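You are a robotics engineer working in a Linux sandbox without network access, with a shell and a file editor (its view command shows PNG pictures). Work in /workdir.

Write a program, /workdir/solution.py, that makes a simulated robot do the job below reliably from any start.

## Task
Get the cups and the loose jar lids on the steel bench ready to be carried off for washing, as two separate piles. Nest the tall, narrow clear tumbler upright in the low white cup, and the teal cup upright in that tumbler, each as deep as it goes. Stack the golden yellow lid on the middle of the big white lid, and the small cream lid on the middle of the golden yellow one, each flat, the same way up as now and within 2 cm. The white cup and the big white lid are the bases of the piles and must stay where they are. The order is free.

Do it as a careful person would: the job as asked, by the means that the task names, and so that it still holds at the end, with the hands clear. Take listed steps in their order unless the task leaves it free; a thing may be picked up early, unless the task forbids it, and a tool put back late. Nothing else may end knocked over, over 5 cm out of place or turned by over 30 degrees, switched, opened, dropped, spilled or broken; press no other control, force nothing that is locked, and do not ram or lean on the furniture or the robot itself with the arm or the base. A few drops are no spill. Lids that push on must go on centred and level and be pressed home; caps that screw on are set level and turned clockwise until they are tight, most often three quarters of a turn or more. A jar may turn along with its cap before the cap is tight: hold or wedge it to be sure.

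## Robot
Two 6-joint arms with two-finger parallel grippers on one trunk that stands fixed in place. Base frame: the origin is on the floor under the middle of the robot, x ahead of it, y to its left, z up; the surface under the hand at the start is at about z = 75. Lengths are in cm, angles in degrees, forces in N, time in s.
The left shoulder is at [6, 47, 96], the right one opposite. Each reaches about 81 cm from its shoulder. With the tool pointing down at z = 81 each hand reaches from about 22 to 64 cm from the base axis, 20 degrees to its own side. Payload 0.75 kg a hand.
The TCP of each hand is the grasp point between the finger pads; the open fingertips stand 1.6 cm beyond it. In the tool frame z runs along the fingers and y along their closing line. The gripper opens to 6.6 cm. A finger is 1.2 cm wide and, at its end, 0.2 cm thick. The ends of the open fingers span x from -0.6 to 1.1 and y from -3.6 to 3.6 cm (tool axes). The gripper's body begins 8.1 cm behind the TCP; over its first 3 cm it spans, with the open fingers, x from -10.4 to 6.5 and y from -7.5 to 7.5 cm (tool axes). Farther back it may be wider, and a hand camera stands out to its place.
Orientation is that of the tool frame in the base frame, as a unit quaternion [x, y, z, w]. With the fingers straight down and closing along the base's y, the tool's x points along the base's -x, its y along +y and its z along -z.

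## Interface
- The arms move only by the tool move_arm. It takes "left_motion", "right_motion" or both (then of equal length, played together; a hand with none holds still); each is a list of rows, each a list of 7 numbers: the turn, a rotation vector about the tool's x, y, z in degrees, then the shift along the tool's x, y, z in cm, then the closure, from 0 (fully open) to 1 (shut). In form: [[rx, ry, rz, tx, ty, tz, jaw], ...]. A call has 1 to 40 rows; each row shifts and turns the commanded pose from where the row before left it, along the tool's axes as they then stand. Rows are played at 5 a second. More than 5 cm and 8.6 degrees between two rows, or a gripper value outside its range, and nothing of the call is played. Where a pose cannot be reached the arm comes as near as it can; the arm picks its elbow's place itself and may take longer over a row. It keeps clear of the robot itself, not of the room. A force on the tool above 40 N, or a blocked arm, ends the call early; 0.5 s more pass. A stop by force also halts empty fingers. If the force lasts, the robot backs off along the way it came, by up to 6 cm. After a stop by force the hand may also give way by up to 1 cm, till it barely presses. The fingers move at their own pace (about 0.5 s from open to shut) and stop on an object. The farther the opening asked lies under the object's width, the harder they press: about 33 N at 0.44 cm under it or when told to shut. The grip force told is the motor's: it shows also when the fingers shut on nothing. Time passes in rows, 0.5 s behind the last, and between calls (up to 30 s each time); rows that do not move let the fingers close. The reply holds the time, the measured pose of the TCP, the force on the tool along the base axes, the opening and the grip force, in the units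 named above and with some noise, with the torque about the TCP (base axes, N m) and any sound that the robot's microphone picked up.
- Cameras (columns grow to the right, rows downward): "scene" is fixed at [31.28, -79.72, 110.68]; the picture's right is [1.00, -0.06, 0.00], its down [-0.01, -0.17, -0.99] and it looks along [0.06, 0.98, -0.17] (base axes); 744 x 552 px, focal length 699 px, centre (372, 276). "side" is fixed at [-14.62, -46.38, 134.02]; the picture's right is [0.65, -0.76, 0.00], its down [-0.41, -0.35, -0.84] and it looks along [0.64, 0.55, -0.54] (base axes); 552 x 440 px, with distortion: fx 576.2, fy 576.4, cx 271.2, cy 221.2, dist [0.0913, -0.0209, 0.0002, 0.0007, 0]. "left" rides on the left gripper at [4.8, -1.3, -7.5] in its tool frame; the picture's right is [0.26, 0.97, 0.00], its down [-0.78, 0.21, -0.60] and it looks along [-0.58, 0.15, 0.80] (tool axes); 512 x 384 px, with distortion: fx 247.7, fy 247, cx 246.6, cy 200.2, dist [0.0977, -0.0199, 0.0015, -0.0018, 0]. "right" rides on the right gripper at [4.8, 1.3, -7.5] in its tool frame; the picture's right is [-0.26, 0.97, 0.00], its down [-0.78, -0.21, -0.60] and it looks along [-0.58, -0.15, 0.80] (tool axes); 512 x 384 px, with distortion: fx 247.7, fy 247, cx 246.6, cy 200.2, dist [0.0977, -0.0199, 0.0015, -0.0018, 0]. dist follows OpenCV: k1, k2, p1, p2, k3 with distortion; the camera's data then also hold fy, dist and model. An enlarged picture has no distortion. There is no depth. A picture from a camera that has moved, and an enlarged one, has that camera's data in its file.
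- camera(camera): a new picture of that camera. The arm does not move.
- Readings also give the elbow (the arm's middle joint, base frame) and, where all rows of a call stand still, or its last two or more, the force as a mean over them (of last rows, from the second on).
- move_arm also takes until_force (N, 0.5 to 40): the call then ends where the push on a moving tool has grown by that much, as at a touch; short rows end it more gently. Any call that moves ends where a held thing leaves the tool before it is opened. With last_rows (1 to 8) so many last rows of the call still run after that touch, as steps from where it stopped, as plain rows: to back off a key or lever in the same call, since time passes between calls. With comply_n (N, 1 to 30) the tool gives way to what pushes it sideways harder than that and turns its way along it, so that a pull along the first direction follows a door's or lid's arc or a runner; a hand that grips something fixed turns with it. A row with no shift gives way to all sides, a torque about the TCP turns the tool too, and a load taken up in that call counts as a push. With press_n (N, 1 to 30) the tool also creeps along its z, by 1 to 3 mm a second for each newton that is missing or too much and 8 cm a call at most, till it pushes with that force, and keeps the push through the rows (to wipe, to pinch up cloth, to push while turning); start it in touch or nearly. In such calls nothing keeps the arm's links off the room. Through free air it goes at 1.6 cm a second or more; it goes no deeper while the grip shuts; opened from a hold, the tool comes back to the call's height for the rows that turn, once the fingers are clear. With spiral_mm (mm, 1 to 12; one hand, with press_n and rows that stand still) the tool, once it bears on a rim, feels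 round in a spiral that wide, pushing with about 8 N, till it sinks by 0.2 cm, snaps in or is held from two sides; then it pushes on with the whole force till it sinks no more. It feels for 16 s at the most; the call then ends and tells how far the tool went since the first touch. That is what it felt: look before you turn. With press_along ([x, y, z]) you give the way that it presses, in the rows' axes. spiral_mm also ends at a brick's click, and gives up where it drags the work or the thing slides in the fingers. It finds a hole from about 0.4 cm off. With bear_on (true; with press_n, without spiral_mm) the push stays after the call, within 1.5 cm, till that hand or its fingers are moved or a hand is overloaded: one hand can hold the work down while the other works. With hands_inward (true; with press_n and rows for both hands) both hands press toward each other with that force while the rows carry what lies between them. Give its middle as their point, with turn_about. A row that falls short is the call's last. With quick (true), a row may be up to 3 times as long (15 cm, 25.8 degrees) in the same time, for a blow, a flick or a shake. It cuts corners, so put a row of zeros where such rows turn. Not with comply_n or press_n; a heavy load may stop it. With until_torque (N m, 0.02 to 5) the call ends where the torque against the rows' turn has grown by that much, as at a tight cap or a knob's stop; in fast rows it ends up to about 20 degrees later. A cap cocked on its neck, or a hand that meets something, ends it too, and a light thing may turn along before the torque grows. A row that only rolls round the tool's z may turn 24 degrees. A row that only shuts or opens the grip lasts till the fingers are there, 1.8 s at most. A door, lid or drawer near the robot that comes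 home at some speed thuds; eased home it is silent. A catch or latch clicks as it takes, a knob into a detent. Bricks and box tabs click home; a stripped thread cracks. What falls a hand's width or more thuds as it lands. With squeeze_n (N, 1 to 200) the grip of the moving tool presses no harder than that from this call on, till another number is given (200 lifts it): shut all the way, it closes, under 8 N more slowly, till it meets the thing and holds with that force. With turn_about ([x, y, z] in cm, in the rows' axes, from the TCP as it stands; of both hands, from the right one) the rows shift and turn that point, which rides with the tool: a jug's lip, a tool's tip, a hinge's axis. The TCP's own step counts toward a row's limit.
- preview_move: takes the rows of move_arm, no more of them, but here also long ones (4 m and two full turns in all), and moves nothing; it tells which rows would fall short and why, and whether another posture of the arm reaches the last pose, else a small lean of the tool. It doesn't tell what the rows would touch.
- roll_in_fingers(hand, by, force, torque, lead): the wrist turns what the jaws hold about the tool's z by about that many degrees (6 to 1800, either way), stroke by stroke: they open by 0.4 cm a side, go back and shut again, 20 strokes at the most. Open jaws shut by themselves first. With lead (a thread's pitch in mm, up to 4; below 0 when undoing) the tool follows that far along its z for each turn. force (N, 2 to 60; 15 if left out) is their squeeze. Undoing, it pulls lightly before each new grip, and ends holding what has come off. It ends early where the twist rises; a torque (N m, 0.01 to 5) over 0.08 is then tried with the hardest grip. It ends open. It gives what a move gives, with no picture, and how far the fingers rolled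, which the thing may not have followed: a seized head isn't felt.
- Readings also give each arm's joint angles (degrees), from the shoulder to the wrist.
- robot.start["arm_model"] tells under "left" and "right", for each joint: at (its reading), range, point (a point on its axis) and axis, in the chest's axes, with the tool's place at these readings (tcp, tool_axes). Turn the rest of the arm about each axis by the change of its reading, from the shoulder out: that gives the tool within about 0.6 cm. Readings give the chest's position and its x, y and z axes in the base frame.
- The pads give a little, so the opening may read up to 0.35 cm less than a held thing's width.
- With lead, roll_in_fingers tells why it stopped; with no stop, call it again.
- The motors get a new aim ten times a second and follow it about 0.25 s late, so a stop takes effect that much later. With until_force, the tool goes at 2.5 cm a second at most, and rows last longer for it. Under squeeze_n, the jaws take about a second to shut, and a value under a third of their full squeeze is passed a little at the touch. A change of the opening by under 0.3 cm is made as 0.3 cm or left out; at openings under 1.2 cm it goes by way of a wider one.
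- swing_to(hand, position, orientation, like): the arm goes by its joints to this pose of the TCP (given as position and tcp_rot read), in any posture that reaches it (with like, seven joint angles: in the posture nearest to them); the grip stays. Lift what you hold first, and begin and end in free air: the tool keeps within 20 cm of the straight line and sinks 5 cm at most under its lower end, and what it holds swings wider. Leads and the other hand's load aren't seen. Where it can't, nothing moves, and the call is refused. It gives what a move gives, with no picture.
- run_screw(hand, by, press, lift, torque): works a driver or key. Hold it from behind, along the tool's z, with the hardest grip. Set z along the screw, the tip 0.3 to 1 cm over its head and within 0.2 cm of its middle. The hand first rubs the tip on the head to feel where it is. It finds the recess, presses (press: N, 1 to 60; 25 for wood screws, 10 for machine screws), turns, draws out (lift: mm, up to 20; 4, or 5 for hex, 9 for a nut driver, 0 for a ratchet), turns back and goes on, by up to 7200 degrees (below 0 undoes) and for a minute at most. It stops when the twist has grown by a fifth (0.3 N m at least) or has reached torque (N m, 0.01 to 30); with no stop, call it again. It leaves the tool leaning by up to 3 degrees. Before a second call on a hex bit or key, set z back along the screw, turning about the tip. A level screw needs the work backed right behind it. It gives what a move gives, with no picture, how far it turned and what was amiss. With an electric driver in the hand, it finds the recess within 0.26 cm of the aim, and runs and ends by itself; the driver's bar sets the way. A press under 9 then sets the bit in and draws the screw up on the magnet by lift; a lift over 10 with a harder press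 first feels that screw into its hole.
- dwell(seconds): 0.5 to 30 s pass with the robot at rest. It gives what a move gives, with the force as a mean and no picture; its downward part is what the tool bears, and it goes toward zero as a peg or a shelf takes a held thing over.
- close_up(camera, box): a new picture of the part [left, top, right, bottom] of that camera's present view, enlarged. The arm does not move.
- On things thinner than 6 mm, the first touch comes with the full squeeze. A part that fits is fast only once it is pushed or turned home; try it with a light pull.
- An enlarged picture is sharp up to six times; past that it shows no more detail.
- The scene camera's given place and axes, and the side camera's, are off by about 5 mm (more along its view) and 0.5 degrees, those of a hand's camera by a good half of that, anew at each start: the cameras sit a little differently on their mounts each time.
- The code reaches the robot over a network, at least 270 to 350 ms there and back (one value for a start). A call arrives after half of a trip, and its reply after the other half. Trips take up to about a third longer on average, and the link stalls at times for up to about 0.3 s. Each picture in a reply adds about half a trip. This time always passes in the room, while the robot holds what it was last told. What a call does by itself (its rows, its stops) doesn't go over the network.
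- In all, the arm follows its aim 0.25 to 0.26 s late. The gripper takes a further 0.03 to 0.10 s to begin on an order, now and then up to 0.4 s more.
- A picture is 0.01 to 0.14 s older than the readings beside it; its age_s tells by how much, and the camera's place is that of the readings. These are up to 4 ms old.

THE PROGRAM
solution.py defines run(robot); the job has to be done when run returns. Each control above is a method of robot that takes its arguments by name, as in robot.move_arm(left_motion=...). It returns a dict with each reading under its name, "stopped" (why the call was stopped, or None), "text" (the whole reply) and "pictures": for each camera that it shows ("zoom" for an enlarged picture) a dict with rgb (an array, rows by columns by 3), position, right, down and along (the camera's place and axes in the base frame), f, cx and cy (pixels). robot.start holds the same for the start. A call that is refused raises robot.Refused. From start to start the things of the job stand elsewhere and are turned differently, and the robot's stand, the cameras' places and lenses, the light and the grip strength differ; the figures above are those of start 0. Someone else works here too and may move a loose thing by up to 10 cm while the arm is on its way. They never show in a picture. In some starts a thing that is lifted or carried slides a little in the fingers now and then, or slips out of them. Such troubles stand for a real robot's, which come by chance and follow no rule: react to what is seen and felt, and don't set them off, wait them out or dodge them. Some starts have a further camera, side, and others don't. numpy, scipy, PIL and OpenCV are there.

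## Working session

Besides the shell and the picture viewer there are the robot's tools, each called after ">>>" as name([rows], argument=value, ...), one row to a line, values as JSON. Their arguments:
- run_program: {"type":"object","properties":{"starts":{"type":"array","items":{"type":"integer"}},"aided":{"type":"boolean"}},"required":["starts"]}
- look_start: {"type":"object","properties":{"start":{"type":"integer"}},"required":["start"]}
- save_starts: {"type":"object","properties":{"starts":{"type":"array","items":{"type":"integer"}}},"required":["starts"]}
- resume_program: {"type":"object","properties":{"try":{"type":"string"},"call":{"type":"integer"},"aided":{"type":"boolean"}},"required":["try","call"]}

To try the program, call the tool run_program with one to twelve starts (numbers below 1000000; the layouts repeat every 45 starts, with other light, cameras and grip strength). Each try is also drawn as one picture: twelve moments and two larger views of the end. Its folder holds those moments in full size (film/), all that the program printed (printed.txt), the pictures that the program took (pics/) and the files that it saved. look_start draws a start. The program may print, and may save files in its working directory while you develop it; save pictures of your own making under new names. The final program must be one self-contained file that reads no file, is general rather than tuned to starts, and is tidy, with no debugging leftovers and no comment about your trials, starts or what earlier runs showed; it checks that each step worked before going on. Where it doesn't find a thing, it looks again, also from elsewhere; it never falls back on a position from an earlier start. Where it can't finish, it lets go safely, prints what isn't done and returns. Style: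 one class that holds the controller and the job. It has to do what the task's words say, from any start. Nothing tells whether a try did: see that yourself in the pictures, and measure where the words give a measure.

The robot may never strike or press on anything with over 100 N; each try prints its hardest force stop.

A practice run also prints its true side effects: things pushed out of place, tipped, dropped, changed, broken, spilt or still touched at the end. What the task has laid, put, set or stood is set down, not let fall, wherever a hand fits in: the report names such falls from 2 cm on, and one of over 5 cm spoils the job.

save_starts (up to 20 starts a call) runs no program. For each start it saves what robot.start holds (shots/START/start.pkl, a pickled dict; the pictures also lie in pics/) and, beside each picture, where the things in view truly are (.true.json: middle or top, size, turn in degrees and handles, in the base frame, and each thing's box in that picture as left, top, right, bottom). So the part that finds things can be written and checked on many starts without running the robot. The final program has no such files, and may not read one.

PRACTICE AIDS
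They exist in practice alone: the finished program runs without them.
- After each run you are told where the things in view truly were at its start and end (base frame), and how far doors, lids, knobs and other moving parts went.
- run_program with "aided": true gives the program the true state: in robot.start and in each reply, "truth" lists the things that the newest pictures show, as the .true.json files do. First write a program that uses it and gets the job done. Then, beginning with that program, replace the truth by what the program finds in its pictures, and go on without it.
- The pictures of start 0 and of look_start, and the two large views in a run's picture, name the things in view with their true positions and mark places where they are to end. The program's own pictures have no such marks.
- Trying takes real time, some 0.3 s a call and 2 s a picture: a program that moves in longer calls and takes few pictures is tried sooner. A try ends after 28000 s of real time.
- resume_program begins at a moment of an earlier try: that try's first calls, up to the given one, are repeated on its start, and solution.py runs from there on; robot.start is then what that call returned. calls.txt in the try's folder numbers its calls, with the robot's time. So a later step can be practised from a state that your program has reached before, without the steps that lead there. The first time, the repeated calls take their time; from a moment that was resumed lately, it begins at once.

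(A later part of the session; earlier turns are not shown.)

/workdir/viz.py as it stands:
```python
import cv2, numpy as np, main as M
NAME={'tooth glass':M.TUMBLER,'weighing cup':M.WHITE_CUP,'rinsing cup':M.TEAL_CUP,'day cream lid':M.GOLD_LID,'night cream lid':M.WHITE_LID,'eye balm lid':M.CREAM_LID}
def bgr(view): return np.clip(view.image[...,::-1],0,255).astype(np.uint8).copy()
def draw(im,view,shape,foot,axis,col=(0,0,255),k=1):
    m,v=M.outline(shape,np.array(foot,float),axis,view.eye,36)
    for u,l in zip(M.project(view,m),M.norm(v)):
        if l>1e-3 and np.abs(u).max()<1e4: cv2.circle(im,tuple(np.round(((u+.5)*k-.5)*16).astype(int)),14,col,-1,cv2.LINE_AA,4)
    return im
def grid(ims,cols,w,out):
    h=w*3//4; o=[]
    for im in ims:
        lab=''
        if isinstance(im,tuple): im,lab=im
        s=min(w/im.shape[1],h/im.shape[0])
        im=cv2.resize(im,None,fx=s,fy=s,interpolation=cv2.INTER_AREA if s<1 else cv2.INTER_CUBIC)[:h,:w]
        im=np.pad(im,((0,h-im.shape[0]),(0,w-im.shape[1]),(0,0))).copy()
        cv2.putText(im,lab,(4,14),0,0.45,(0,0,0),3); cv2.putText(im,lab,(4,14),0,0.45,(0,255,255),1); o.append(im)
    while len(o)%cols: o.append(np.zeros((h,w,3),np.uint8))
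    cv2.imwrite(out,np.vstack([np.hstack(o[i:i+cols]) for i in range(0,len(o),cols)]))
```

```bash
cd /workdir && cat src/p4_job.py
```

```text
# --------------------------------------------------------------------- job

WORK_AREA = np.array([46.0, -5.0, BENCH])
CHANCE = 0.42         # the support that an outline finds among mere clutter


class GiveUp(Exception):
    pass


class Job:
    def __init__(self, robot):
        self.robot = robot
        self.arms = {hand: make_arm(robot.start, hand) for hand in HANDS}
        self.cameras = {name: make_camera(robot.start, name, self.arms.get(name)) for name in robot.start["pictures"]}
        self.marks = {}       # where each thing is now
        self.past = []        # where things were before; their sightings still tell the errors
        self.fixtures = []
        self.drives = []

    def say(self, *words):
        pass

    # ---- what is where

    def joints(self, arm):
        return arm.read + self.cameras[arm.hand].value[:6]

    def pose(self, arm):
        return forward(arm, self.joints(arm))[:2]

    def where(self, shape):
        """A thing's foot and axis."""
        mark = self.marks[shape]
        place, axes = self.pose(mark.arm) if mark.arm else (0.0, np.eye(3))
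        return place + axes @ mark.value[:3], axes @ unit(mark.value[3:])

    def mark(self, shape, foot, axis, freedom, arm=None):
        """Begin a new mark for a thing that has moved or may have."""
        old = self.marks.get(shape)
        if old and old.fits and not old.arm:
            self.past.append(old)
        if arm:
            place, axes = self.pose(arm)
            foot, axis = axes.T @ (foot - place), axes.T @ axis
        self.marks[shape] = make_mark(shape, foot, axis, freedom, arm)

    def adjust(self):
        adjust(self.cameras, self.past + list(self.marks.values()))

    def other(self, arm):
        return self.arms["left" if arm.hand == "right" else "right"]

    def pile(self, shape):
        """The things that share a thing's place on the bench, itself included."""
        foot = self.where(shape)[0]
        return [s for s in self.marks if s == shape
                or not self.marks[s].arm and norm((self.where(s)[0] - foot)[:2]) < 2.5]

    def solids(self, *left_out):
        return self.fixtures + [solid_of(s, self.where(s)[0]) for s in self.marks if s not in left_out]

    def space(self, arm, *left_out, other_joints=None):
        other = self.other(arm)
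        other_joints = self.joints(other) if other_joints is None else other_joints
        return SimpleNamespace(arm=arm, offset=self.cameras[arm.hand].value[:6], solids=self.solids(*left_out),
                               other_arm=arm_balls(other, other_joints, OPENING))

    # ---- looking

    def picture(self, name, focus=()):
        """A new view from a camera, enlarged round the things in `focus`; None if they are out of its sight."""
        camera = self.cameras[name]
        if focus:
            whole = SimpleNamespace(**vars(camera.given))
            whole.eye, whole.axes = camera_pose(camera, camera.value, {h: a.read for h, a in self.arms.items()})
            points = np.concatenate([rim_points(s, *self.where(s)) for s in focus])
            pixels = project(whole, points)
            if in_picture(whole, pixels).mean() < 0.3:
                return None
            margin, size = 2.5 * pixels_per_cm(whole, points.mean(0)), whole.image.shape[1::-1]
            box = np.clip([pixels.min(0) - margin, pixels.max(0) + margin], 0, size)
            picture = self.robot.close_up(camera=name, box=[int(v) for v in box.ravel()])["pictures"]["zoom"]
        else:
            picture = self.robot.camera(camera=name)["pictures"][name]
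        view = make_view(picture, name)
        if camera.arm:
            axes = view.axes.T @ camera.given.axes
            camera.arm.read = inverse(camera.arm, view.eye - axes @ camera.given.eye, axes)
            view.dark = dark_parts(view.image)
        view.reads = {hand: arm.read for hand, arm in self.arms.items()}
        view.widths = {hand: arm.width for hand, arm in self.arms.items()}
        return view

    def aim(self, view):
        """Put a view where its camera truly was, as far as that is known by now."""
        camera = self.cameras[view.camera]
        view.eye, view.axes = camera_pose(camera, camera.value, view.reads)
        return view

    def slack(self, view):
        """How far off (cm) a view may still show things."""
        count = sum(fit.view.camera == view.camera for mark in self.marks.values() for fit in mark.fits)
        return 0.35 + (2.0 if view.camera in HANDS else 0.8) / (1 + count)

    def screen(self, view, shape):
        """A test for points of a thing that the arms or other things hide in a view."""
        solids = self.solids(shape, TUMBLER)
        balls = [arm_balls(arm, view.reads[hand] + self.cameras[hand].value[:6], view.widths[hand])
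                 for hand, arm in self.arms.items() if hand != view.camera]
        middles, radii = (np.concatenate(part) for part in zip(*balls))
        steps = np.r_[0.5, 1, 1.7, 2.5:50:2.0]

        def hidden(view, points):
            way, far = unit(view.eye - points), norm(view.eye - points)[:, None]
            on_the_way = points[:, None] + np.minimum(steps, far)[..., None] * way[:, None]
            to_ball = middles - points[:, None]
            along = np.clip((to_ball * way[:, None]).sum(-1), 0, far)
            blocked = (distance_to(solids, on_the_way) < -0.3).any(1)
            blocked |= (norm(to_ball - along[..., None] * way[:, None]) < radii).any(1)
            if view.camera in HANDS:
                blocked |= sample(view.dark, project(view, points)[:, None])[:, 0] > 0
            return blocked
        return hidden

    def fit(self, view, shape, foot, axis, freedom=(0, 0, 0), plain=True):
        """A thing's outline fitted in a view, with its merit: positive where it is likely there."""
        slack, hidden = self.slack(view), self.screen(view, shape)
        fit = fit_outline(view, shape, foot, axis, np.hypot(np.array([1, 0.6, 1.5]) * slack, freedom), hidden)
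        if not fit or fit.seen < 0.25:
            return None
        fit.colour = colour_of(fit, hidden)
        low, high = np.array(shape.colour).T
        right_colour = not plain or ((low <= fit.colour) & (fit.colour <= high)).all()
        fit.merit = fit.seen * ((fit.support if right_colour else 0.25) - CHANCE)
        fit.good = right_colour and fit.support > 0.5
        return fit

    def search(self, shape, views, near, radius):
        """Find a thing on the bench at the place on which the views agree best. Tells whether it did."""
        views = [self.aim(view) for view in views]
        fits = [self.fit(view, shape, foot, UP) for view in views for foot in candidates(view, shape, near, radius, 5)]
        fits = sorted((fit for fit in fits if fit and fit.good), key=lambda fit: -fit.merit)
        others, tried, best = self.solids(shape), [], (0.3, None, None)
        for lead in fits[:16]:
            sight = lead.middle - lead.eye
            middle = lead.eye + sight * (BENCH + shape.height / 2 - lead.eye[2]) / sight[2]
            foot = middle - shape.height / 2 * UP
            if distance_to(others, foot + 0.5 * UP) < shape.r_foot - 1.5 or any(norm(foot - t) < 1 for t in tried):
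                continue
            tried.append(foot)
            group = []
            for view in views:
                reach = 2 * (self.slack(view) + self.slack(lead.view))
                close = [fit for fit in fits
                         if fit.view is view and norm(np.cross(unit(fit.middle - view.eye), middle - view.eye)) < reach]
                group.append(close[0] if close else self.fit(view, shape, foot, UP))
            merit = sum(fit.merit for fit in group if fit)
            group = [fit for fit in group if fit and fit.good]
            self.say("  hypothesis", shape.name, foot, merit, len(group))
            if merit > best[0] and len(group) >= 2:
                best = merit, foot, group
        if best[2]:
            self.mark(shape, best[1], UP, STANDING)
            self.marks[shape].fits = best[2]
            self.adjust()
        return bool(best[2])

    def follow(self, shape, views):
        """Fit a thing where it should be. Tells whether it is there, or None if the views cannot tell."""
        mark, (foot, axis) = self.marks[shape], self.where(shape)
        plain = len(self.pile(shape)) == 1
        freedom = (0, 0, 0) if mark.fits else np.minimum(mark.freedom, HELD)
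        fits = [fit for view in views if (fit := self.fit(self.aim(view), shape, foot, axis, freedom, plain))]
        good = [fit for fit in fits if fit.good]
        self.say("  follow", shape.name, *[f"{f.view.camera}:{f.support:.2f}/{f.seen:.2f}{'' if f.good else '!'}" for f in fits])
        if not good or sum(fit.merit for fit in fits) < 0:
            return False if sum(fit.seen for fit in fits) > 0.8 else None
        if mark.fits:
            slopes = np.concatenate([fit.weights[:, :2] for fit in good])
            off = np.concatenate([fit.weights @ (np.r_[fit.middle - foot - shape.height / 2 * axis, 0, 0] + fit.beyond)
                                  for fit in good])
            shift = np.linalg.solve(slopes.T @ slopes + 4 * np.eye(2), slopes.T @ off)
            if norm(shift) > 0.5:
                self.say("  shifted", shape.name, shift)
                self.mark(shape, foot + np.r_[shift, 0], axis, mark.freedom)
        self.marks[shape].fits += good
        return True

    def look(self, *focus):
        """Take new pictures and bring the marks up to date. Returns what follow() says of each thing."""
        for shape, mark in list(self.marks.items()):
            if mark.arm:
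                self.mark(shape, *self.where(shape), HELD, mark.arm)
        views = [self.picture(name, focus if name in HANDS else tuple(self.marks)) for name in self.cameras]
        self.views = views = [view for view in views if view]
        there = {}
        for shape in THINGS:
            order = sorted(self.pile(shape), key=lambda s: self.where(s)[0][2])
            if shape in (order[0], order[-1]):
                there[shape] = self.follow(shape, views)
        self.adjust()
        for shape, seen in there.items():
            if seen is False and not self.marks[shape].arm:
                self.find_again(shape)
        return there

    def find_again(self, shape):
        views = [self.picture(name) for name in self.cameras]
        if not self.search(shape, views, np.r_[self.where(shape)[0][:2], BENCH], 13):
            self.say("NOT FOUND", shape.name)

    def survey(self):
        """Look over the bench from several poses, find everything and learn the arms' errors."""
        for arm in sorted(self.arms.values(), key=lambda arm: arm.side * self.pose(arm)[0][1]):
            place, axes = self.pose(arm)
            self.glide(arm, [(np.r_[place[:2], max(place[2], 110)], axes)], 4)
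            self.swing(arm, np.array([27, 20 * arm.side, 110.0]), tool_axes(-30 * arm.side, 0))
        views = [self.picture(name) for name in self.cameras]
        for arm in self.arms.values():
            for x, y, z, heading, tilt in ((40, 12, 105, 70, 5), (30, 17, 103, -8, 8), (27, 26, 108, 45, 20)):
                self.glide(arm, [(np.array([x, y * arm.side, z]), tool_axes(-heading * arm.side, tilt))], 4)
                views.append(self.picture(arm.hand))
        for shape in THINGS:
            if not self.search(shape, views, WORK_AREA, (26, 30)):
                raise GiveUp(f"the {shape.name} was not found")
        polisher = find_block([self.aim(view) for view in views], (-15, 14), (9, 10, 10), BENCH + 10)
        nozzles = find_block(views, (18, 36), (5.5, 8.3, 3.5), BENCH + 19.5)
        if polisher is None or nozzles is None:
            raise GiveUp("the appliances next to the cups were not found")
        self.fixtures = appliances(polisher, nozzles)
        for shape, mark in self.marks.items():
            mark.fits = [fit for view in views if (fit := self.fit(view, shape, *self.where(shape))) and fit.good] or mark.fits
        self.adjust()
        self.views = views

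    # ---- moving

    def note(self, reply):
        for hand, arm in self.arms.items():
            arm.read, arm.width = inverse(arm, *read_pose(reply, hand)), reply[hand + "_width"]
        self.reply = reply
        return not reply["stopped"]

    def swing(self, arm, place, axes):
        """Go to a read pose by the robot's own path; afterwards the commanded pose is known exactly."""
        orientation = Rotation.from_matrix(axes).as_quat().tolist()
        self.note(self.robot.swing_to(hand=arm.hand, position=place.tolist(), orientation=orientation,
                                      like=self.robot.start[arm.hand + "_joint angles"]))
        arm.command = place, axes

    def drive(self, arm, path, free=True):
        """Lead an arm through true joint angles, aiming past each by what weight and friction take off.

        In `free` air, what is left over corrects those amounts. Tells whether the move ran to its end.
        """
        aims, way, last = [], np.zeros(6), arm.read
        before = arm.read
        for q in path - self.cameras[arm.hand].value[:6]:
            way, last = np.where(np.abs(q - last) > 2e-4, np.sign(q - last), way), q
            aims.append(q - arm.sag + way * arm.friction)
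        rows = []
        for aim in aims + [aims[-1], aims[-1], last - arm.sag]:
            pose = forward(arm, aim)[:2]
            rows += rows_between(arm.command, pose, arm.closure)
            arm.command = pose
        for first in range(0, len(rows), 40):
            if not self.note(self.robot.move_arm(**{arm.hand + "_motion": rows[first:first + 40]})):
                self.say("STOPPED", self.reply["stopped"])
                arm.command = forward(arm, arm.read - arm.sag)[:2]
                return False
        miss = np.clip(arm.read - last, -0.015, 0.015)
        self.drives.append(dict(hand=arm.hand, path=path - self.cameras[arm.hand].value[:6], aims=np.array(aims), rest=last - arm.sag, read=arm.read, before=before, way=way, free=free, held=[m.shape.name for m in self.marks.values() if m.arm is arm], reply={k: v for k, v in self.reply.items() if k.startswith(arm.hand) or k == "t"}))
        if free:
            arm.sag += 0.4 * miss
            arm.friction = np.clip(arm.friction - 0.4 * way * miss, 0.4 * FRICTION, 2 * FRICTION)
        self.say("  drive", arm.hand, len(rows), self.pose(arm)[0] - forward(arm, path[-1])[0], np.degrees(miss), self.reply[arm.hand + "_contact_force"], arm.width)
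        return True

    def glide(self, arm, poses, step, free=True):
        """Move the tool along straight lines through poses, `step` cm in a fifth of a second."""
        stops = [self.pose(arm), *poses]
        legs = [inverse(arm, *line(a, b, step, 2 * step + 1)) for a, b in zip(stops, stops[1:])]
        return self.drive(arm, np.concatenate(legs), free)

    def settle(self, arm, pose, within=0.15):
        """Correct the tool's place until the readings put it where it should be."""
        for _ in range(3):
            if norm(self.pose(arm)[0] - pose[0]) < within or not self.glide(arm, [pose], 0.5):
                break

    def travel(self, arm, place, axes):
        """Bring an empty hand to a pose, round whatever is in the way."""
        path, room = free_route(self.space(arm), self.joints(arm), inverse(arm, place, axes))
        self.say(" travel", arm.hand, place, room)
        return self.drive(arm, path)

    def post(self, arm, target):
        """A pose well to its own side from which a hand watches a place."""
        place = np.array([28, arm.side * np.clip(arm.side * target[1] + 30, 14, 34), 107])
        axes = tool_axes(0, 0)
        for _ in range(3):
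            sight = target - place - axes @ self.cameras[arm.hand].given.eye
            axes = tool_axes(bearing(sight), max(angle_between(sight, -UP) - 12, 0))
        return place, axes

    def grip(self, arm, closure):
        arm.closure = closure
        self.note(self.robot.move_arm(**{arm.hand + "_motion": [[0.0] * 6 + [closure]] * 2}))
        self.say(" grip", arm.hand, closure, arm.width, self.reply[arm.hand + "_finger_force"], self.reply[arm.hand + "_contact_force"])

    # ---- taking and putting

    def goal(self, shape):
        foot, axis = self.where(BASE_OF[shape])
        return foot + SEAT[shape] * axis

    def carry_plan(self, arm, shape, start, grip, other_joints=None):
        base = BASE_OF[shape]
        space = self.space(arm, shape, *self.pile(base), other_joints=other_joints)
        return carry_path(space, shape, start, grip, self.goal(shape), solid_of(base, self.where(base)[0]),
                          0.5 if shape.wall else 2 * shape.r_top)

    def choose_grasp(self, shape):
        """The arm and the grasp that leave most room for taking a thing and for putting it."""
        foot, axis = self.where(shape)
        best = None
        for arm in self.arms.values():
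            post = self.post(self.other(arm), (foot + self.goal(shape)) / 2 + shape.height * UP)
            watcher = inverse(self.other(arm), *post)
            for grasp in grasp_poses(self.space(arm, *self.pile(shape), other_joints=watcher), shape, foot, axis)[:25]:
                if best and grasp.room - grasp.cost <= best.worth:
                    break
                grip = grasp.axes.T @ (foot - grasp.place), grasp.axes.T @ axis
                carry = self.carry_plan(arm, shape, (grasp.place, grasp.axes), grip, watcher)
                grasp.arm, grasp.post, grasp.room = arm, post, min(grasp.room, carry.room)
                grasp.worth = grasp.room - grasp.cost - carry.cost
                if not best or grasp.worth > best.worth:
                    best = grasp
        return best

    def take(self, shape):
        """Grip a thing and lift it a little. Returns the arm that holds it, or None."""
        foot = self.where(shape)[0]
        grasp = self.choose_grasp(shape)
        arm, axes = grasp.arm, grasp.axes
        self.say("TAKE", shape.name, arm.hand, grasp.room, bearing(-axes[:, 0]), angle_between(axes[:, 2], -UP), axes.T @ (foot - grasp.place))
        if not (self.travel(self.other(arm), *grasp.post) and self.travel(arm, look_place(grasp.place, axes), axes)):
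            return None
        there = self.look(shape)
        shift = self.where(shape)[0] - foot
        if not there[shape] or norm(shift) > 1.0:
            return None
        place = grasp.place + shift
        self.glide(arm, [(place + 3 * UP, axes)], 1.5)
        self.glide(arm, [(place, axes)], 0.75)
        self.settle(arm, (place, axes))
        self.grip(arm, 1.0)
        self.mark(shape, *self.where(shape), HELD, arm)
        self.glide(arm, [(place + 2 * UP, axes)], 0.5)
        self.look(shape)
        return arm

    def upright(self, arm, shape, foot):
        """The tool pose that holds a thing upright with its foot at a place."""
        axes = turn_between(self.where(shape)[1], UP) @ self.pose(arm)[1]
        return foot - axes @ self.marks[shape].value[:3], axes

    def put(self, arm, shape):
        base, value = BASE_OF[shape], self.marks[shape].value
        carry = self.carry_plan(arm, shape, self.pose(arm), (value[:3], unit(value[3:])))
        self.say("PUT", shape.name, carry.room, carry.cost)
        self.glide(arm, carry.poses, 1.5)
        for _ in range(3):
            self.look(shape, base)
            hover = np.r_[self.goal(shape)[:2], self.where(base)[0][2] + base.height + 0.8]
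            off = self.where(shape)[0] - hover
            self.say(" off", off)
            pose = self.upright(arm, shape, hover)
            self.glide(arm, [pose], 0.5)
            self.settle(arm, pose)
            if norm(off[:2]) < 0.4:
                break
        low = self.goal(shape)
        if shape == TEAL_CUP:
            low[2] = self.where(base)[0][2] + base.height + PINCH_DEPTH[shape] + 0.2 - shape.height
        self.glide(arm, [self.upright(arm, shape, low)], 0.6, False)
        self.grip(arm, 0.7 if shape.wall else 0.0)
        self.mark(shape, self.goal(shape), UP, LAID)
        place, axes = self.pose(arm)
        self.glide(arm, [(place + 3 * UP, axes)], 0.75)
        arm.closure = 0.0
        self.glide(arm, [(look_place(place, axes), axes)], 1.5)
        self.look(shape, base)

    def run(self):
        self.survey()
        for shape in BASE_OF:
            for _ in range(3):
                arm = self.take(shape)
                if arm:
                    self.put(arm, shape)
                    break
        for arm in self.arms.values():
            self.travel(arm, *self.post(arm, WORK_AREA))


def run(robot):
    Job(robot).run()
```

```bash
cd /workdir && cat dev.py build.py solution.py t_block.py; ls runs | tail -20
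```

```text
"""Development wrapper: logs against the truth, saves overlays."""
import sys, time, pickle, traceback, os
sys.path.insert(0,'/workdir')
import main as M, viz
from main import *
cv2.setNumThreads(1)
np.set_printoptions(precision=2,suppress=True,linewidth=200)
SH={v:k for k,v in viz.NAME.items()}
class Spy:
    def __init__(s,robot): s._r=robot; s.start=robot.start; s.Refused=robot.Refused; s.truth={t['name']:t for t in robot.start.get('truth') or []}; s.n=0; s.t=0; s.tape=[]
    def __getattr__(s,k):
        f=getattr(s._r,k)
        def g(**kw):
            r=f(**kw); s.n+=1; s.t=r.get('t',s.t)
            for t in r.get('truth') or []: s.truth[t['name']]=t
            if 'sound' in r.get('text','') or 'fall short' in r.get('text',''):
                s.job.say('   TEXT',[l for l in r['text'].split('\n') if 'sound' in l or 'short' in l])
            return r
        return g
class Dev(Job):
    def __init__(s,robot):
        s.log=open('log.txt','w'); s.spy=Spy(robot); s.spy.job=s; s.k=0; s.t0=time.process_time(); super().__init__(s.spy)
    def say(s,*w):
        print(f'{s.spy.n:3d} {s.spy.t:5.0f}',*[f'{x:.2f}' if isinstance(x,float) else x for x in w],file=s.log,flush=True)
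    def report(s,tag,shapes=None):
        o=[]
        for sh in shapes or s.marks:
            t=s.spy.truth.get(SH[sh]); f,a=s.where(sh); c=f+sh.height/2*a
            if t: o.append(f"{sh.name[:7]} err{c-t['centre']} tilt {angle_between(a,UP):.1f}/{t['tilt']} z{t['foot_top_z'][0]} yaw {t['yaw']}"+(f" rel36 {(t['yaw']-bearing(-s.pose(s.marks[sh].arm)[1][:,0])+18)%36-18:.0f} w{s.marks[sh].arm.width} grip{s.marks[sh].value[:3]}" if s.marks[sh].arm else ''))
            else: o.append(f"{sh.name[:7]} {f} tilt {angle_between(a,UP):.1f}")
        s.say(' ==',tag,' | '.join(o))
        ims=[]
        for v in s.views:
            s.aim(v); im=viz.bgr(v)
            for sh in s.marks: viz.draw(im,v,sh,*s.where(sh),(0,0,255) if any(f.view is v for f in s.marks[sh].fits) else (255,0,0))
            ims.append((im,f'{s.spy.n} {tag} {v.camera}'))
        viz.grid(ims,4,480,f'look{s.k:02d}.jpg'); s.k+=1
    def survey(s):
        super().survey(); s.report('survey')
        pickle.dump(dict(views=[dict(vars(v),image=v.image.astype(np.uint8)) for v in s.views],truth=s.spy.truth,feet={k.name:s.where(k)[0] for k in s.marks}),open('survey.pkl','wb'))
        s.say('fixtures',s.fixtures[0].middle,s.fixtures[5].middle,[s.spy.truth.get(k,{}).get('centre') for k in ('shoe polisher','shoe dryer')],'cpu',time.process_time()-s.t0)
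        for n,c in s.cameras.items(): s.say(n,np.degrees(c.value[:6]),c.value[6:9],np.degrees(c.value[9:]))
    def look(s,*focus,**kw):
        r=super().look(*focus,**kw); s.report('look',focus); return r
def run(robot):
    j=Dev(robot)
    try: j.run()
    except Exception: j.say(traceback.format_exc()); print(traceback.format_exc()[-600:])
    pickle.dump(j.drives,open('drives.pkl','wb'))
    j.say('cpu',time.process_time()-j.t0)
    for n,c in j.cameras.items(): j.say(n,np.degrees(c.value[:6]),c.value[6:9],np.degrees(c.value[9:]))
import glob
open('main.py','w').write(''.join(open(f).read() for f in sorted(glob.glob('src/p*.py'))))
import os
os.environ['OMP_NUM_THREADS']=os.environ['OPENBLAS_NUM_THREADS']='1'
import sys; sys.path.insert(0,'/workdir')
from dev import run
import pickle,glob,sys,time
from viz import *
from main import *
np.set_printoptions(precision=1,suppress=True)
ims=[]
for f in sorted(glob.glob(sys.argv[1]+'/survey.pkl')):
    S=pickle.load(open(f,'rb')); views=[SimpleNamespace(**dict(v,image=v['image'].astype(np.float32))) for v in S['views']]
    off=S['feet']['golden lid']-[44,0,75]; t=time.time()
    p=find_block(views,(-15,14),(8.5,9.5,9),85.5); n=find_block(views,(18,36),(5.5,8,3),94)
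    print(f,p-off-[58,19,85],n-off-[54.5,-42,94.5],round(time.time()-t,1))
    if len(sys.argv)>2 and sys.argv[2] in f:
        for v in views:
            im=bgr(v); hue,s,val=cv2.split(cv2.cvtColor(v.image,cv2.COLOR_RGB2HSV))
            for hs,c in(((-15,14),(255,0,255)),((18,36),(0,255,0))):
                m=((hue-hs[0])%360<hs[1]-hs[0])&(s>.42)&(val>35); im[m]=im[m]//2+np.array(c,np.uint8)//2
            for sol in appliances(off+[58,19,85],off+[54.5,-42,94.5]):
                if sol.half.max()>20: continue
                C=sol.middle+np.array(combinations(*[(-h,h) for h in sol.half])).T
                for i in range(8):
                    for b in(1,2,4):
                        if not i&b:
                            P=np.linspace(C[i],C[i|b],30); ok=((P-v.eye)@v.axes[2])>3
                            for u in project(v,P[ok]):
                                if abs(u).max()<3e3: cv2.circle(im,tuple(np.round(u).astype(int)),1,(0,255,255),-1)
            ims.append(im)
if ims: grid(ims,4,480,'view/a.jpg')
003_start0
004_start0
004_start3
005_start0
005_start3
006_start12
006_start2
006_start20
006_start28
006_start4
006_start7
007_start0
008_start1
008_start15
008_start2
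008_start3
008_start7
008_start8
```

View /workdir/start0/pics/000_scene.png

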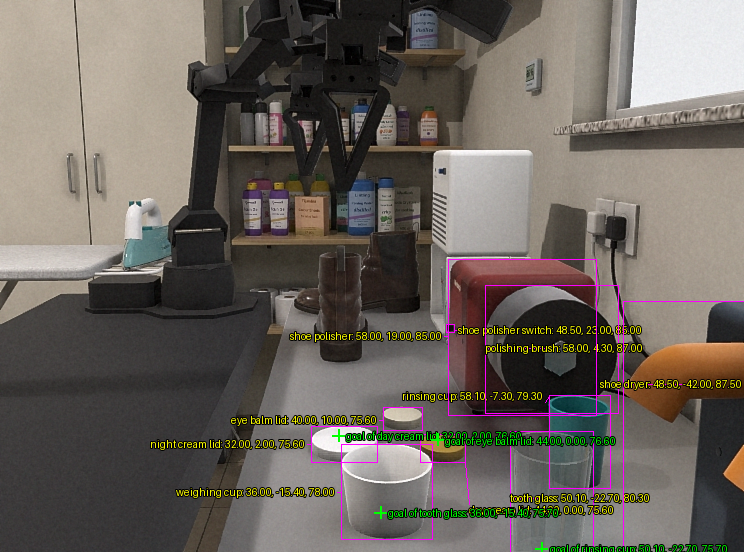

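View /workdir/view/a.jpg

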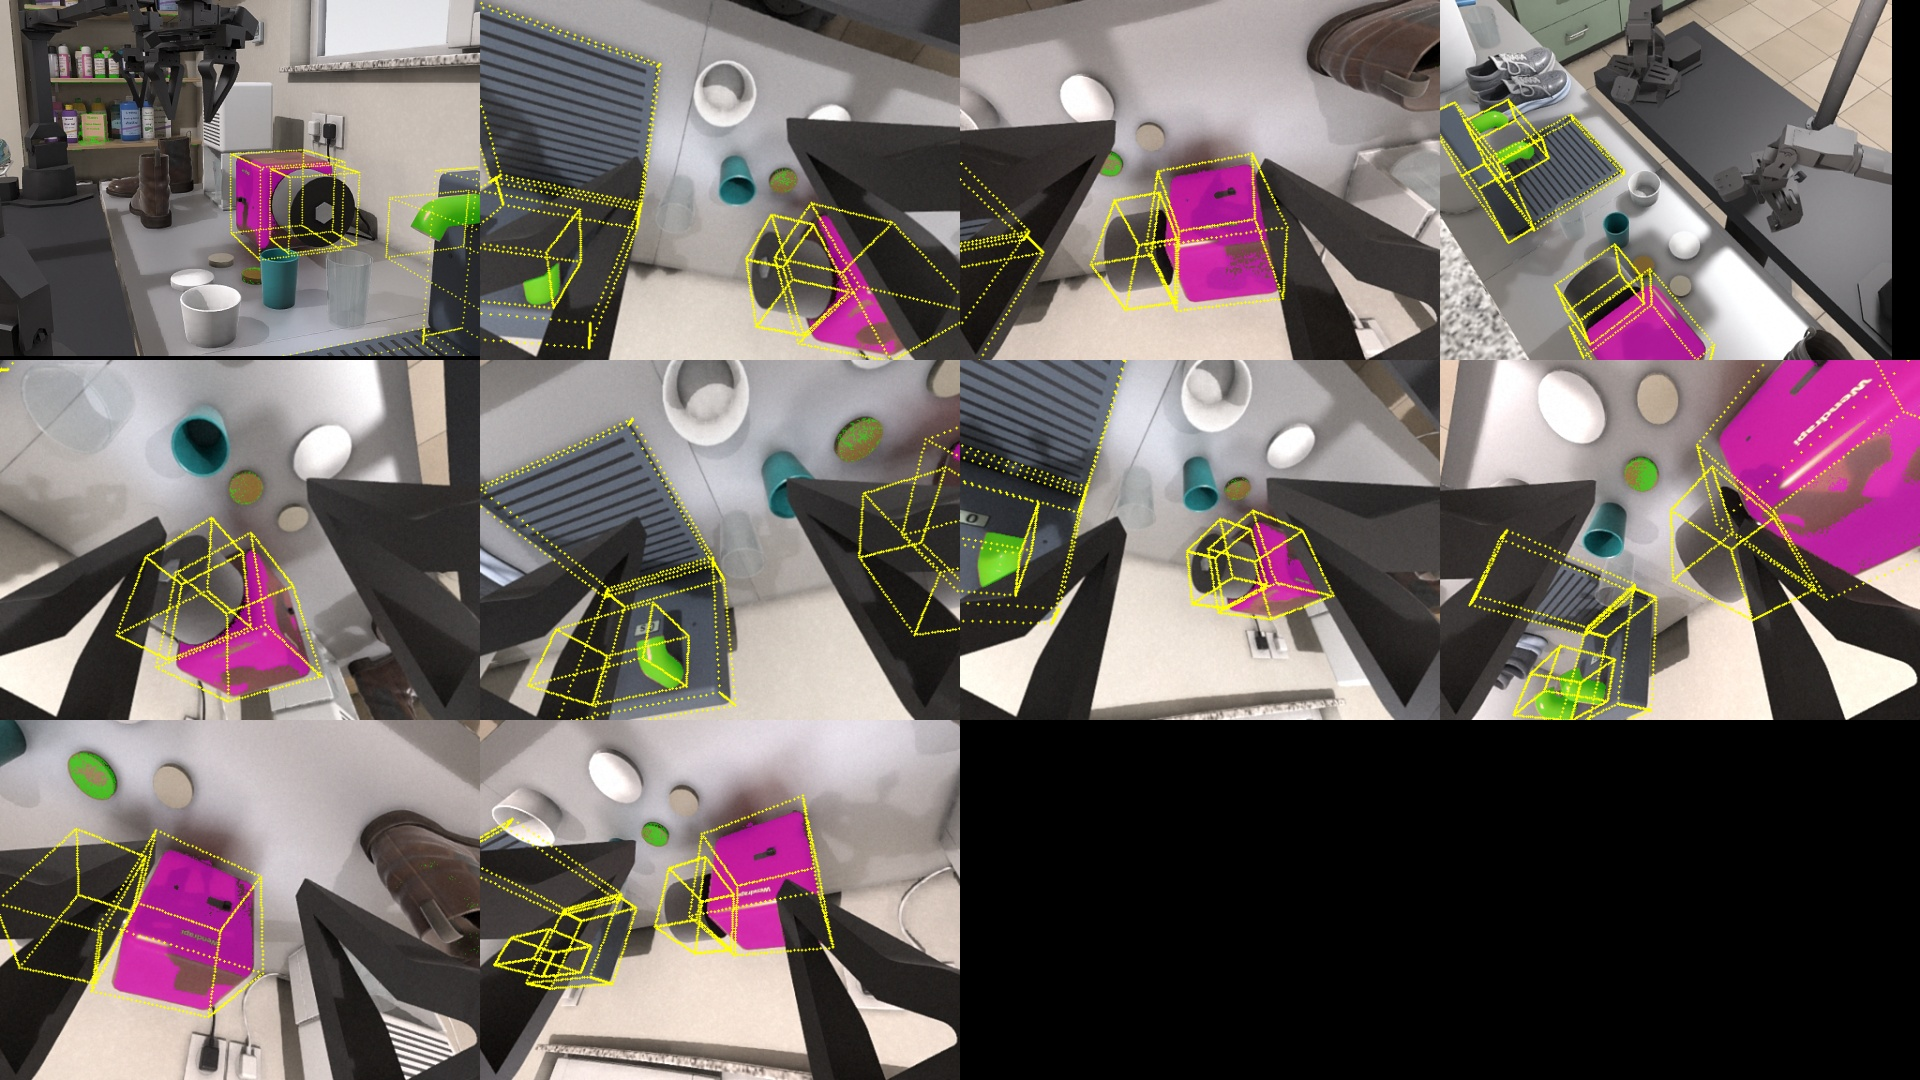

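```bash
cd /workdir && cat runs/008_start3/log.txt | cut -c1-260 | grep -v hypothesis | head -150; cat viz.py
```

```text
  1     2   drive left 5 [ 0.   -0.04  1.14] [ 0.03  0.86 -0.86 -0.16  0.86  0.07] [6.5, -10.1, 7.1] 6.59
  3     6   drive right 5 [-0.14 -0.08  0.5 ] [-0.05 -0.86  0.18  0.1  -0.29 -0.03] [-7.0, -4.9, -9.3] 6.59
  9    12   drive right 8 [-0.    0.29 -0.91] [ 0.23  0.86  0.07  0.02 -0.21  0.25] [11.3, 11.1, 5.8] 6.59
 11    18   drive right 21 [ 0.02 -0.12 -0.02] [-0.01  0.01  0.03 -0.22  0.22 -0.29] [2.6, 4.7, 2.3] 6.59
 13    21   drive right 10 [-0.14 -0.07  0.4 ] [ 0.06 -0.73 -0.04  0.05  0.02  0.37] [1.1, 0.0, -2.3] 6.59
 15    24   drive left 8 [0.05 0.42 0.16] [ 0.38 -0.86  0.86  0.03 -0.6   0.42] [-12.1, 14.2, -9.9] 6.59
 17    30   drive left 21 [ 0.01 -0.05  0.13] [-0.05 -0.11 -0.1   0.03 -0.06  0.03] [3.5, -3.8, 2.7] 6.59
 19    34   drive left 10 [-0.37  0.1   0.2 ] [-0.61 -0.86  0.63  0.37 -0.29 -0.72] [-4.5, 5.6, -7.5] 6.59
 20    34  == survey teal cu err[ 0.17 -0.15 -0.05] tilt 0.0/0 z75.0 yaw 171.0 | golden  err[ 0.26 -0.1   0.03] tilt 0.0/0 z75.0 yaw 90.0 | white c err[ 0.14 -0.14  0.  ] tilt 0.0/0 z75.0 yaw -22.0 | white l err[ 0.21 -0.08  0.02] tilt 0.0/0 z75.0 yaw 90.0 | c
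 20    34 fixtures [60.5 21.  85. ] [ 57.5 -43.   94.5] [[58.0, 19.0, 85.0], [48.5, -42.0, 87.5]] cpu 63.17
 20    34 scene [0. 0. 0. 0. 0. 0.] [ 0.11 -0.51 -0.04] [-0.02 -0.14  0.46]
 20    34 right [-0.41 -0.49  0.37  0.32 -0.09 -1.17] [ 0.09 -0.1  -0.12] [ 0.15 -0.09  0.  ]
 20    34 left [-1.13 -0.1  -0.18  2.24 -1.66 -4.41] [ 0.19 -0.03 -0.17] [0.   0.04 0.06]
 20    34 side [0. 0. 0. 0. 0. 0.] [0.3  0.12 0.13] [0.23 0.18 0.32]
 20    34 TAKE golden lid left 3.00 -50.92 15.00 [0.21 0.   2.07]
 20    34  travel right [ 28.   -29.09 107.  ] 6.00
 21    69   drive right 20 [ 0.01 -0.07  0.05] [ 0.02 -0.26  0.08 -0.24 -0.22 -0.07] [4.5, 3.4, 1.6] 6.59
 21    69  travel left [43.24  1.17 85.88] 4.10
 22    75   drive left 23 [-0.11  0.2  -0.14] [ 0.04 -0.14  0.48 -0.02  0.05  0.33] [-14.5, 17.3, -1.8] 6.59
 26    75   follow teal cup scene:0.77/1.00 right:0.95/0.37 side:0.81/0.33
 26    75   follow golden lid scene:0.88/0.65 right:0.69/0.96 left:0.81/1.00 side:0.75/0.64
 26    75   follow white cup scene:0.73/1.00 side:0.62/0.96
 26    75   follow white lid scene:0.71/1.00 side:0.58/0.86
 26    75   follow cream lid scene:0.83/1.00 side:0.81/1.00
 26    75   follow clear tumbler scene:0.85/1.00 side:0.72/1.00
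 26    75  == look golden  err[ 0.27 -0.1   0.03] tilt 0.0/0 z75.0 yaw 90.0
 27    80   drive left 7 [ 0.2  -0.08 -0.22] [ 0.01  0.66 -0.85  0.34  0.2  -0.3 ] [2.5, -2.6, 1.1] 6.59
 28    83   drive left 7 [ 0.09 -0.08  0.2 ] [ 0.01 -0.22  0.11  0.03 -0.33 -0.13] [-1.7, 2.8, 1.9] 6.59
 29    84   drive left 4 [-0.01  0.07 -0.07] [ 0.05  0.12 -0.16 -0.05  0.32  0.04] [1.9, -1.7, 2.6] 6.59
 30    86  grip left 1.00 5.38 33.00 [7.6, -10.9, 2.1]
 31    89   drive left 8 [-0.39  0.31 -1.66] [-0.07  0.86  0.13 -0.15 -0.17 -0.01] [14.0, -17.4, -4.7] 5.38
 35    89   follow teal cup scene:0.77/1.00 right:0.95/0.31 side:0.91/0.43
 35    89   follow golden lid scene:0.63/0.57 right:0.82/0.47 left:0.67/0.82
 35    89   follow white cup scene:0.72/1.00 side:0.64/1.00
 35    89   follow white lid scene:0.70/1.00 side:0.67/0.45
 35    89   follow cream lid scene:0.90/0.65! side:0.80/1.00
 35    89   follow clear tumbler scene:0.85/1.00 side:0.72/1.00
 35    89  == look golden  err[ 0.28 -0.06 -0.04] tilt 1.0/1 z75.4 yaw 90.0 rel36 -3 w5.38 grip[0.09 0.04 1.95]
 35    89 PUT golden lid 3.00 0.00
 36    96   drive left 13 [ 0.03  0.01 -0.55] [ 0.04  0.77 -0.26 -0.01 -0.19  0.17] [6.6, -14.6, -4.4] 5.38
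 40    96   follow teal cup scene:0.78/1.00 side:0.87/1.00
 40    96   follow golden lid scene:0.73/0.84 right:0.75/0.58 left:0.76/0.87 side:0.79/0.30
 40    96   follow white cup scene:0.71/1.00 side:0.63/0.93
 40    96   follow white lid scene:0.61/0.85! right:0.60/0.82! left:0.71/0.79! side:0.64/0.67!
 40    96   follow cream lid scene:0.84/1.00 side:0.83/1.00
 40    96   follow clear tumbler scene:0.85/1.00 side:0.72/1.00
 44    96 NOT FOUND white lid
 44    96  == look golden  err[ 0.3  -0.01 -0.02] tilt 0.7/1 z77.2 yaw 90.0 rel36 -3 w5.38 grip[0.08 0.04 1.98] | white l err[ 0.3  -0.07  0.02] tilt 0.0/0 z75.0 yaw 90.0
 44    96  off [-0.1   0.06  0.21]
 45   105   drive left 4 [-0.07 -0.12  0.13] [-0.06 -0.07 -0.17 -0.29  0.18  0.11] [1.7, -3.7, -3.3] 5.38
 46   106   drive left 4 [ 0.13  0.3  -0.06] [ 0.25 -0.1   0.28  0.15  0.12 -0.19] [-2.3, 5.1, -1.1] 5.38
 47   108   drive left 4 [-0.22  0.05 -0.04] [-0.15 -0.08  0.2  -0.16  0.14 -0.07] [-5.0, 7.8, -2.0] 5.38
 48   110   drive left 4 [0.06 0.08 0.04] [ 0.09 -0.12  0.14  0.04 -0.04  0.13] [-4.8, 8.5, -2.1] 5.38
 49   112   drive left 5 [ 0.08 -0.04  0.03] [ 0.09  0.04 -0.14 -0.13  0.01  0.11] [-5.4, 8.5, -1.4] 5.38
 50   114  grip left 0.00 6.59 0.10 [0.0, 0.2, 0.4]
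 51   116   drive left 7 [0.02 0.03 0.15] [ 0.09 -0.32  0.3  -0.2  -0.26  0.35] [-8.4, 12.7, -1.3] 6.59
 52   118   drive left 7 [ 0.17 -0.16  0.07] [ 0.08  0.36 -0.78 -0.02  0.49 -0.14] [3.3, -6.5, -0.3] 6.59
 56   118   follow teal cup scene:0.77/1.00 side:0.86/1.00
 56   118   follow golden lid scene:0.80/1.00 right:0.79/1.00 left:0.77/1.00 side:0.73/0.80
 56   118   follow white cup scene:0.72/1.00 side:0.59/0.71
 56   118   follow white lid scene:0.59/0.87 right:0.65/1.00 left:0.83/0.92 side:0.65/0.84
 56   118   follow cream lid scene:0.82/1.00 side:0.79/1.00
 56   118   follow clear tumbler scene:0.85/1.00 side:0.72/1.00
 56   118  == look golden  err[ 0.25 -0.05 -0.05] tilt 0.5/0 z76.3 yaw 89.0 | white l err[ 0.27 -0.06  0.02] tilt 0.0/0 z75.0 yaw 90.0
 56   118 TAKE cream lid left 2.85 -47.24 4.99 [0.06 0.   2.  ]
 56   118  travel right [ 28.   -24.12 107.  ] 6.00
 57   125   drive right 7 [-0.09 -0.1   0.38] [ 0.15 -0.54 -0.3  -0.54  0.31  0.68] [-3.4, -0.3, -3.1] 6.59
 57   125  travel left [39.95 10.31 85.98] 4.14
 58   127   drive left 7 [-0.15 -0.26 -0.18] [-0.38  0.43 -0.39  0.13  0.16 -0.53] [1.0, -1.5, -3.2] 6.59
 62   127   follow teal cup scene:0.77/1.00 side:0.86/1.00
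 62   127   follow golden lid scene:0.74/1.00
 62   127   follow white cup scene:0.71/1.00 side:0.64/1.00
 62   127   follow white lid scene:0.60/0.87
 62   127   follow cream lid scene:0.81/1.00 right:0.72/1.00 left:0.77/1.00 side:0.73/0.66
 62   127   follow clear tumbler scene:0.84/1.00 side:0.74/1.00
 62   127  == look cream l err[ 0.36 -0.09  0.03] tilt 0.0/0 z75.0 yaw 90.0
 63   132   drive left 7 [ 0.15 -0.15  0.21] [-0.01  0.12 -0.68  0.06  0.53  0.14] [1.3, 0.4, 0.7] 6.59
 64   135   drive left 8 [ 0.01  0.02 -0.07] [-0.   -0.12  0.44  0.08 -0.68 -0.23] [9.5, -10.4, -2.5] 6.59
 65   136  grip left 1.00 5.18 32.40 [1.5, -1.0, -0.5]
 66   139   drive left 8 [-0.14  0.2  -0.03] [ 0.08 -0.21  0.46 -0.15  0.04  0.26] [-9.1, 8.6, -2.9] 5.18
 70   139   follow teal cup scene:0.76/1.00 side:0.87/1.00
 70   139   follow golden lid scene:0.73/1.00
 70   139   follow white cup scene:0.72/1.00 side:0.63/1.00
 70   139   follow white lid scene:0.59/0.87
 70   139   follow cream lid scene:0.76/0.80 right:0.77/0.49 left:0.80/0.85
 70   139   follow clear tumbler scene:0.85/1.00 side:0.74/1.00
 70   139  == look cream l err[ 0.35 -0.03 -0.05] tilt 0.2/0 z77.1 yaw 90.0 rel36 -7 w5.18 grip[-0.    0.04  1.9 ]
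 70   139 PUT cream lid 3.00 0.00
 71   146   drive left 13 [-0.06  0.09  0.29] [ 0.   -0.52  0.36 -0.02  0.1  -0.03] [-2.4, 3.5, -0.4] 5.09
 75   146   follow teal cup scene:0.78/1.00 side:0.86/1.00
 75   146   follow golden lid scene:0.62/1.00 right:0.58/0.91 left:0.60/0.71 side:0.58/0.45
 75   146   follow white cup scene:0.71/1.00 side:0.58/0.72
 75   146   follow white lid scene:0.59/0.87 right:0.66/0.89 left:0.76/0.81 side:0.63/0.78
 75   146   follow cream lid scene:0.71/0.88 right:0.70/0.57 left:0.80/0.92
 75   146   follow clear tumbler scene:0.85/1.00 side:0.75/1.00
 75   146  == look cream l err[ 0.34  0.02 -0.1 ] tilt 1.1/1 z78.8 yaw 89.0 rel36 -8 w5.09 grip[-0.01  0.06  2.41] | golden  err[ 0.28 -0.07  0.04] tilt 0.3/0 z76.3 yaw 89.0
 75   146  off [-0.03  0.09  0.41]
 76   151   drive left 4 [0.07 0.13 0.  ] [ 0.1  -0.22  0.42  0.11 -0.33 -0.08] [-0.5, 2.7, -1.4] 5.09
 77   153   drive left 5 [ 0.03 -0.11 -0.03] [-0.09  0.18 -0.28  0.19  0.03 -0.01] [-3.1, 5.1, -2.1] 5.09
 78   154  grip left 0.00 6.59 0.10 [3.6, -6.1, -1.0]
 79   156   drive left 7 [ 0.13 -0.22 -0.03] [-0.02  0.26 -0.39  0.09 -0.28 -0.1 ] [4.0, -6.2, -1.6] 6.59
 80   159   drive left 8 [ 0.06 -0.09  0.05] [ 0.02 -0.   -0.09 -0.03 -0.19  0.46] [8.2, -13.8, 2.6] 6.59
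 84   159   follow teal cup scene:0.78/1.00 side:0.86/1.00
 84   159   follow white cup scene:0.71/1.00 side:0.51/0.48
 84   159   follow white lid scene:0.59/0.87 right:0.66/0.94 left:0.84/1.00 side:0.62/0.85
 84   159   follow cream lid scene:0.82/1.00 right:0.80/1.00 left:0.79/1.00 side:0.83/0.78
 84   159   follow clear tumbler scene:0.85/1.00 side:0.75/1.00
 84   159  == look cream l err[ 0.29 -0.03 -0.02] tilt 0.5/0 z77.6 yaw 89.0 | golden  err[ 0.38 -0.07  0.04] tilt 0.3/0 z76.3 yaw 90.0
 84   159 TAKE clear tumbler right 3.00 30.24 0.02 [-0.    3.27 10.1 ]
 84   159  travel left [ 28.  14. 107.] 6.00
 85   167   drive left 19 [-0.07  0.4   1.03] [ 0.49 -0.86 -0.23 -0.24  0.77  0.45] [-0.5, 2.7, 3.8] 6.59
 85   167  travel right [ 53.61 -23.03  94.1 ] 4.07
 86   172   drive right 23 [ 0.04 -0.1  -0.59] [-0.22  0.86 -0.4   0.28  0.37 -0.33] [-18.3, -9.8, -5.5] 6.59
 90   172   follow teal cup scene:0.77/1.00 left:0.90/0.69 side:0.86/1.00
 90   172   follow white cup scene:0.71/1.00 side:0.60/1.00
 90   172   follow white lid scene:0.60/0.83 side:0.60/1.00
 90   172   follow cream lid scene:0.82/1.00 side:0.82/1.00
 90   172   follow clear tumbler scene:0.85/1.00 right:0.74/0.95 left:0.77/0.74 side:0.73/1.00
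 90   172  == look clear t err[ 0.07 -0.19 -0.05] tilt 0.0/0 z75.0 yaw -91.0
 91   178   drive right 7 [0.02 0.08 0.16] [ 0.04 -0.11 -0.11  0.08  0.04 -0.06] [-2.3, -0.8, 1.9] 6.59
 92   181   drive right 8 [-0.06  0.03 -0.08] [ 0.05  0.09 -0.01  0.03  0.1  -0.12] [8.1, 4.1, 2.3] 6.59
 93   182  grip right 1.00 0.26 33.10 [6.8, 3.8, 3.5]
 94   185   drive right 8 [-0.39 -0.28 -1.67] [-0.13  0.86  0.86  0.13 -0.52 -0.11] [2.1, 1.2, -5.7] 0.26
 98   185   follow teal cup scene:0.76/1.00 left:0.90/0.69 side:0.86/1.00
 98   185   follow white cup scene:0.72/1.00 side:0.60/1.00
 98   185   follow white lid scene:0.63/0.83 side:0.60/1.00
 98   185   follow cream lid scene:0.82/1.00 side:0.82/1.00
 98   185   follow clear tumbler scene:0.78/0.84 right:0.61/0.96 left:0.78/0.64 side:0.73/0.74
 98   185  == look clear t err[ 0.   -0.13 -0.08] tilt 1.9/2 z75.3 yaw -79.0 rel36 -1 w0.26 grip[ 0.59  3.15 10.03]
 98   185 PUT clear tumbler 3.00 0.00
 99   193   drive right 21 [ 0.16  0.12 -0.35] [-0.05  0.86 -0.52  0.01  0.09  0.15] [2.6, 2.7, -4.7] 0.26
103   193   follow teal cup scene:0.78/1.00 right:0.28/0.79! side:0.84/1.00
103   193   follow white cup scene:0.76/1.00 right:0.54/0.85 left:0.66/0.41 side:0.58/1.00
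103   193   follow white lid scene:0.62/0.83 right:0.58/1.00 side:0.59/1.00
103   193   follow cream lid scene:0.81/1.00 right:0.79/0.92 side:0.84/1.00
103   193   follow clear tumbler scene:0.76/0.80 right:0.63/0.97 left:0.71/0.84 side:0.74/0.65
103   193  == look clear t err[ 0.13 -0.06 -0.03] tilt 0.5/1 z82.1 yaw -79.0 rel36 -1 w0.26 grip[ 0.57  3.09 10.07] | white c err[ 0.09 -0.04  0.01] tilt 0.1/0 z75.0 yaw -22.0
103   193  off [0.12 0.05 0.31]
104   199   drive right 4 [-0.12 -0.02 -0.1 ] [ 0.13 -0.19  0.48 -0.06 -0.47  0.01] [-6.1, -5.7, -6.7] 0.26
105   200   drive right 4 [0.04 0.02 0.19] [-0.   -0.19 -0.14 -0.06  0.15 -0.02] [0.1, -0.2, -1.2] 0.26
106   202   drive right 4 [-0.14 -0.04  0.  ] [ 0.   -0.09  0.12  0.21  0.18  0.02] [-0.6, 0.2, -6.6] 0.26
107   206   drive right 14 [ 0.05 -0.03 -0.14] [ 0.03  0.34 -0.19 -0.27  0.14  0.02] [0.0, -0.5, -5.5] 0.26
108   208  grip right 0.70 1.98 0.10 [2.0, 0.6, 0.3]
109   210   drive right 7 [-0.01  0.09  0.43] [ 0.08 -0.55 -0.14  0.05  0.28  0.02] [-1.2, 0.8, -1.0] 1.98
110   213   drive right 7 [-0.   -0.05  0.  ] [-0.05 -0.13  0.17  0.01 -0.14 -0.06] [5.8, 8.7, 1.9] 6.56
114   213   follow teal cup scene:0.79/1.00 side:0.86/1.00
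114   213   follow white cup scene:0.78/1.00 right:0.57/0.94 left:0.62/0.43 side:0.61/1.00
114   213   follow white lid scene:0.62/0.83 side:0.58/1.00
114   213   follow cream lid scene:0.80/1.00 side:0.82/1.00
114   213   follow clear tumbler scene:0.80/0.72 right:0.67/0.99 left:0.86/0.70 side:0.74/0.79
import cv2, numpy as np, main as M
NAME={'tooth glass':M.TUMBLER,'weighing cup':M.WHITE_CUP,'rinsing cup':M.TEAL_CUP,'day cream lid':M.GOLD_LID,'night cream lid':M.WHITE_LID,'eye balm lid':M.CREAM_LID}
def bgr(view): return np.clip(view.image[...,::-1],0,255).astype(np.uint8).copy()
def draw(im,view,shape,foot,axis,col=(0,0,255),k=1):
    m,v=M.outline(shape,np.array(foot,float),axis,view.eye,36)
    for u,l in zip(M.project(view,m),M.norm(v)):
        if l>1e-3 and np.abs(u).max()<1e4: cv2.circle(im,tuple(np.round(((u+.5)*k-.5)*16).astype(int)),14,col,-1,cv2.LINE_AA,4)
    return im
def grid(ims,cols,w,out):
    h=w*3//4; o=[]
    for im in ims:
        lab=''
        if isinstance(im,tuple): im,lab=im
        s=min(w/im.shape[1],h/im.shape[0])
        im=cv2.resize(im,None,fx=s,fy=s,interpolation=cv2.INTER_AREA if s<1 else cv2.INTER_CUBIC)[:h,:w]
        im=np.pad(im,((0,h-im.shape[0]),(0,w-im.shape[1]),(0,0))).copy()
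        cv2.putText(im,lab,(4,14),0,0.45,(0,0,0),3); cv2.putText(im,lab,(4,14),0,0.45,(0,255,255),1); o.append(im)
    while len(o)%cols: o.append(np.zeros((h,w,3),np.uint8))
    cv2.imwrite(out,np.vstack([np.hstack(o[i:i+cols]) for i in range(0,len(o),cols)]))
```

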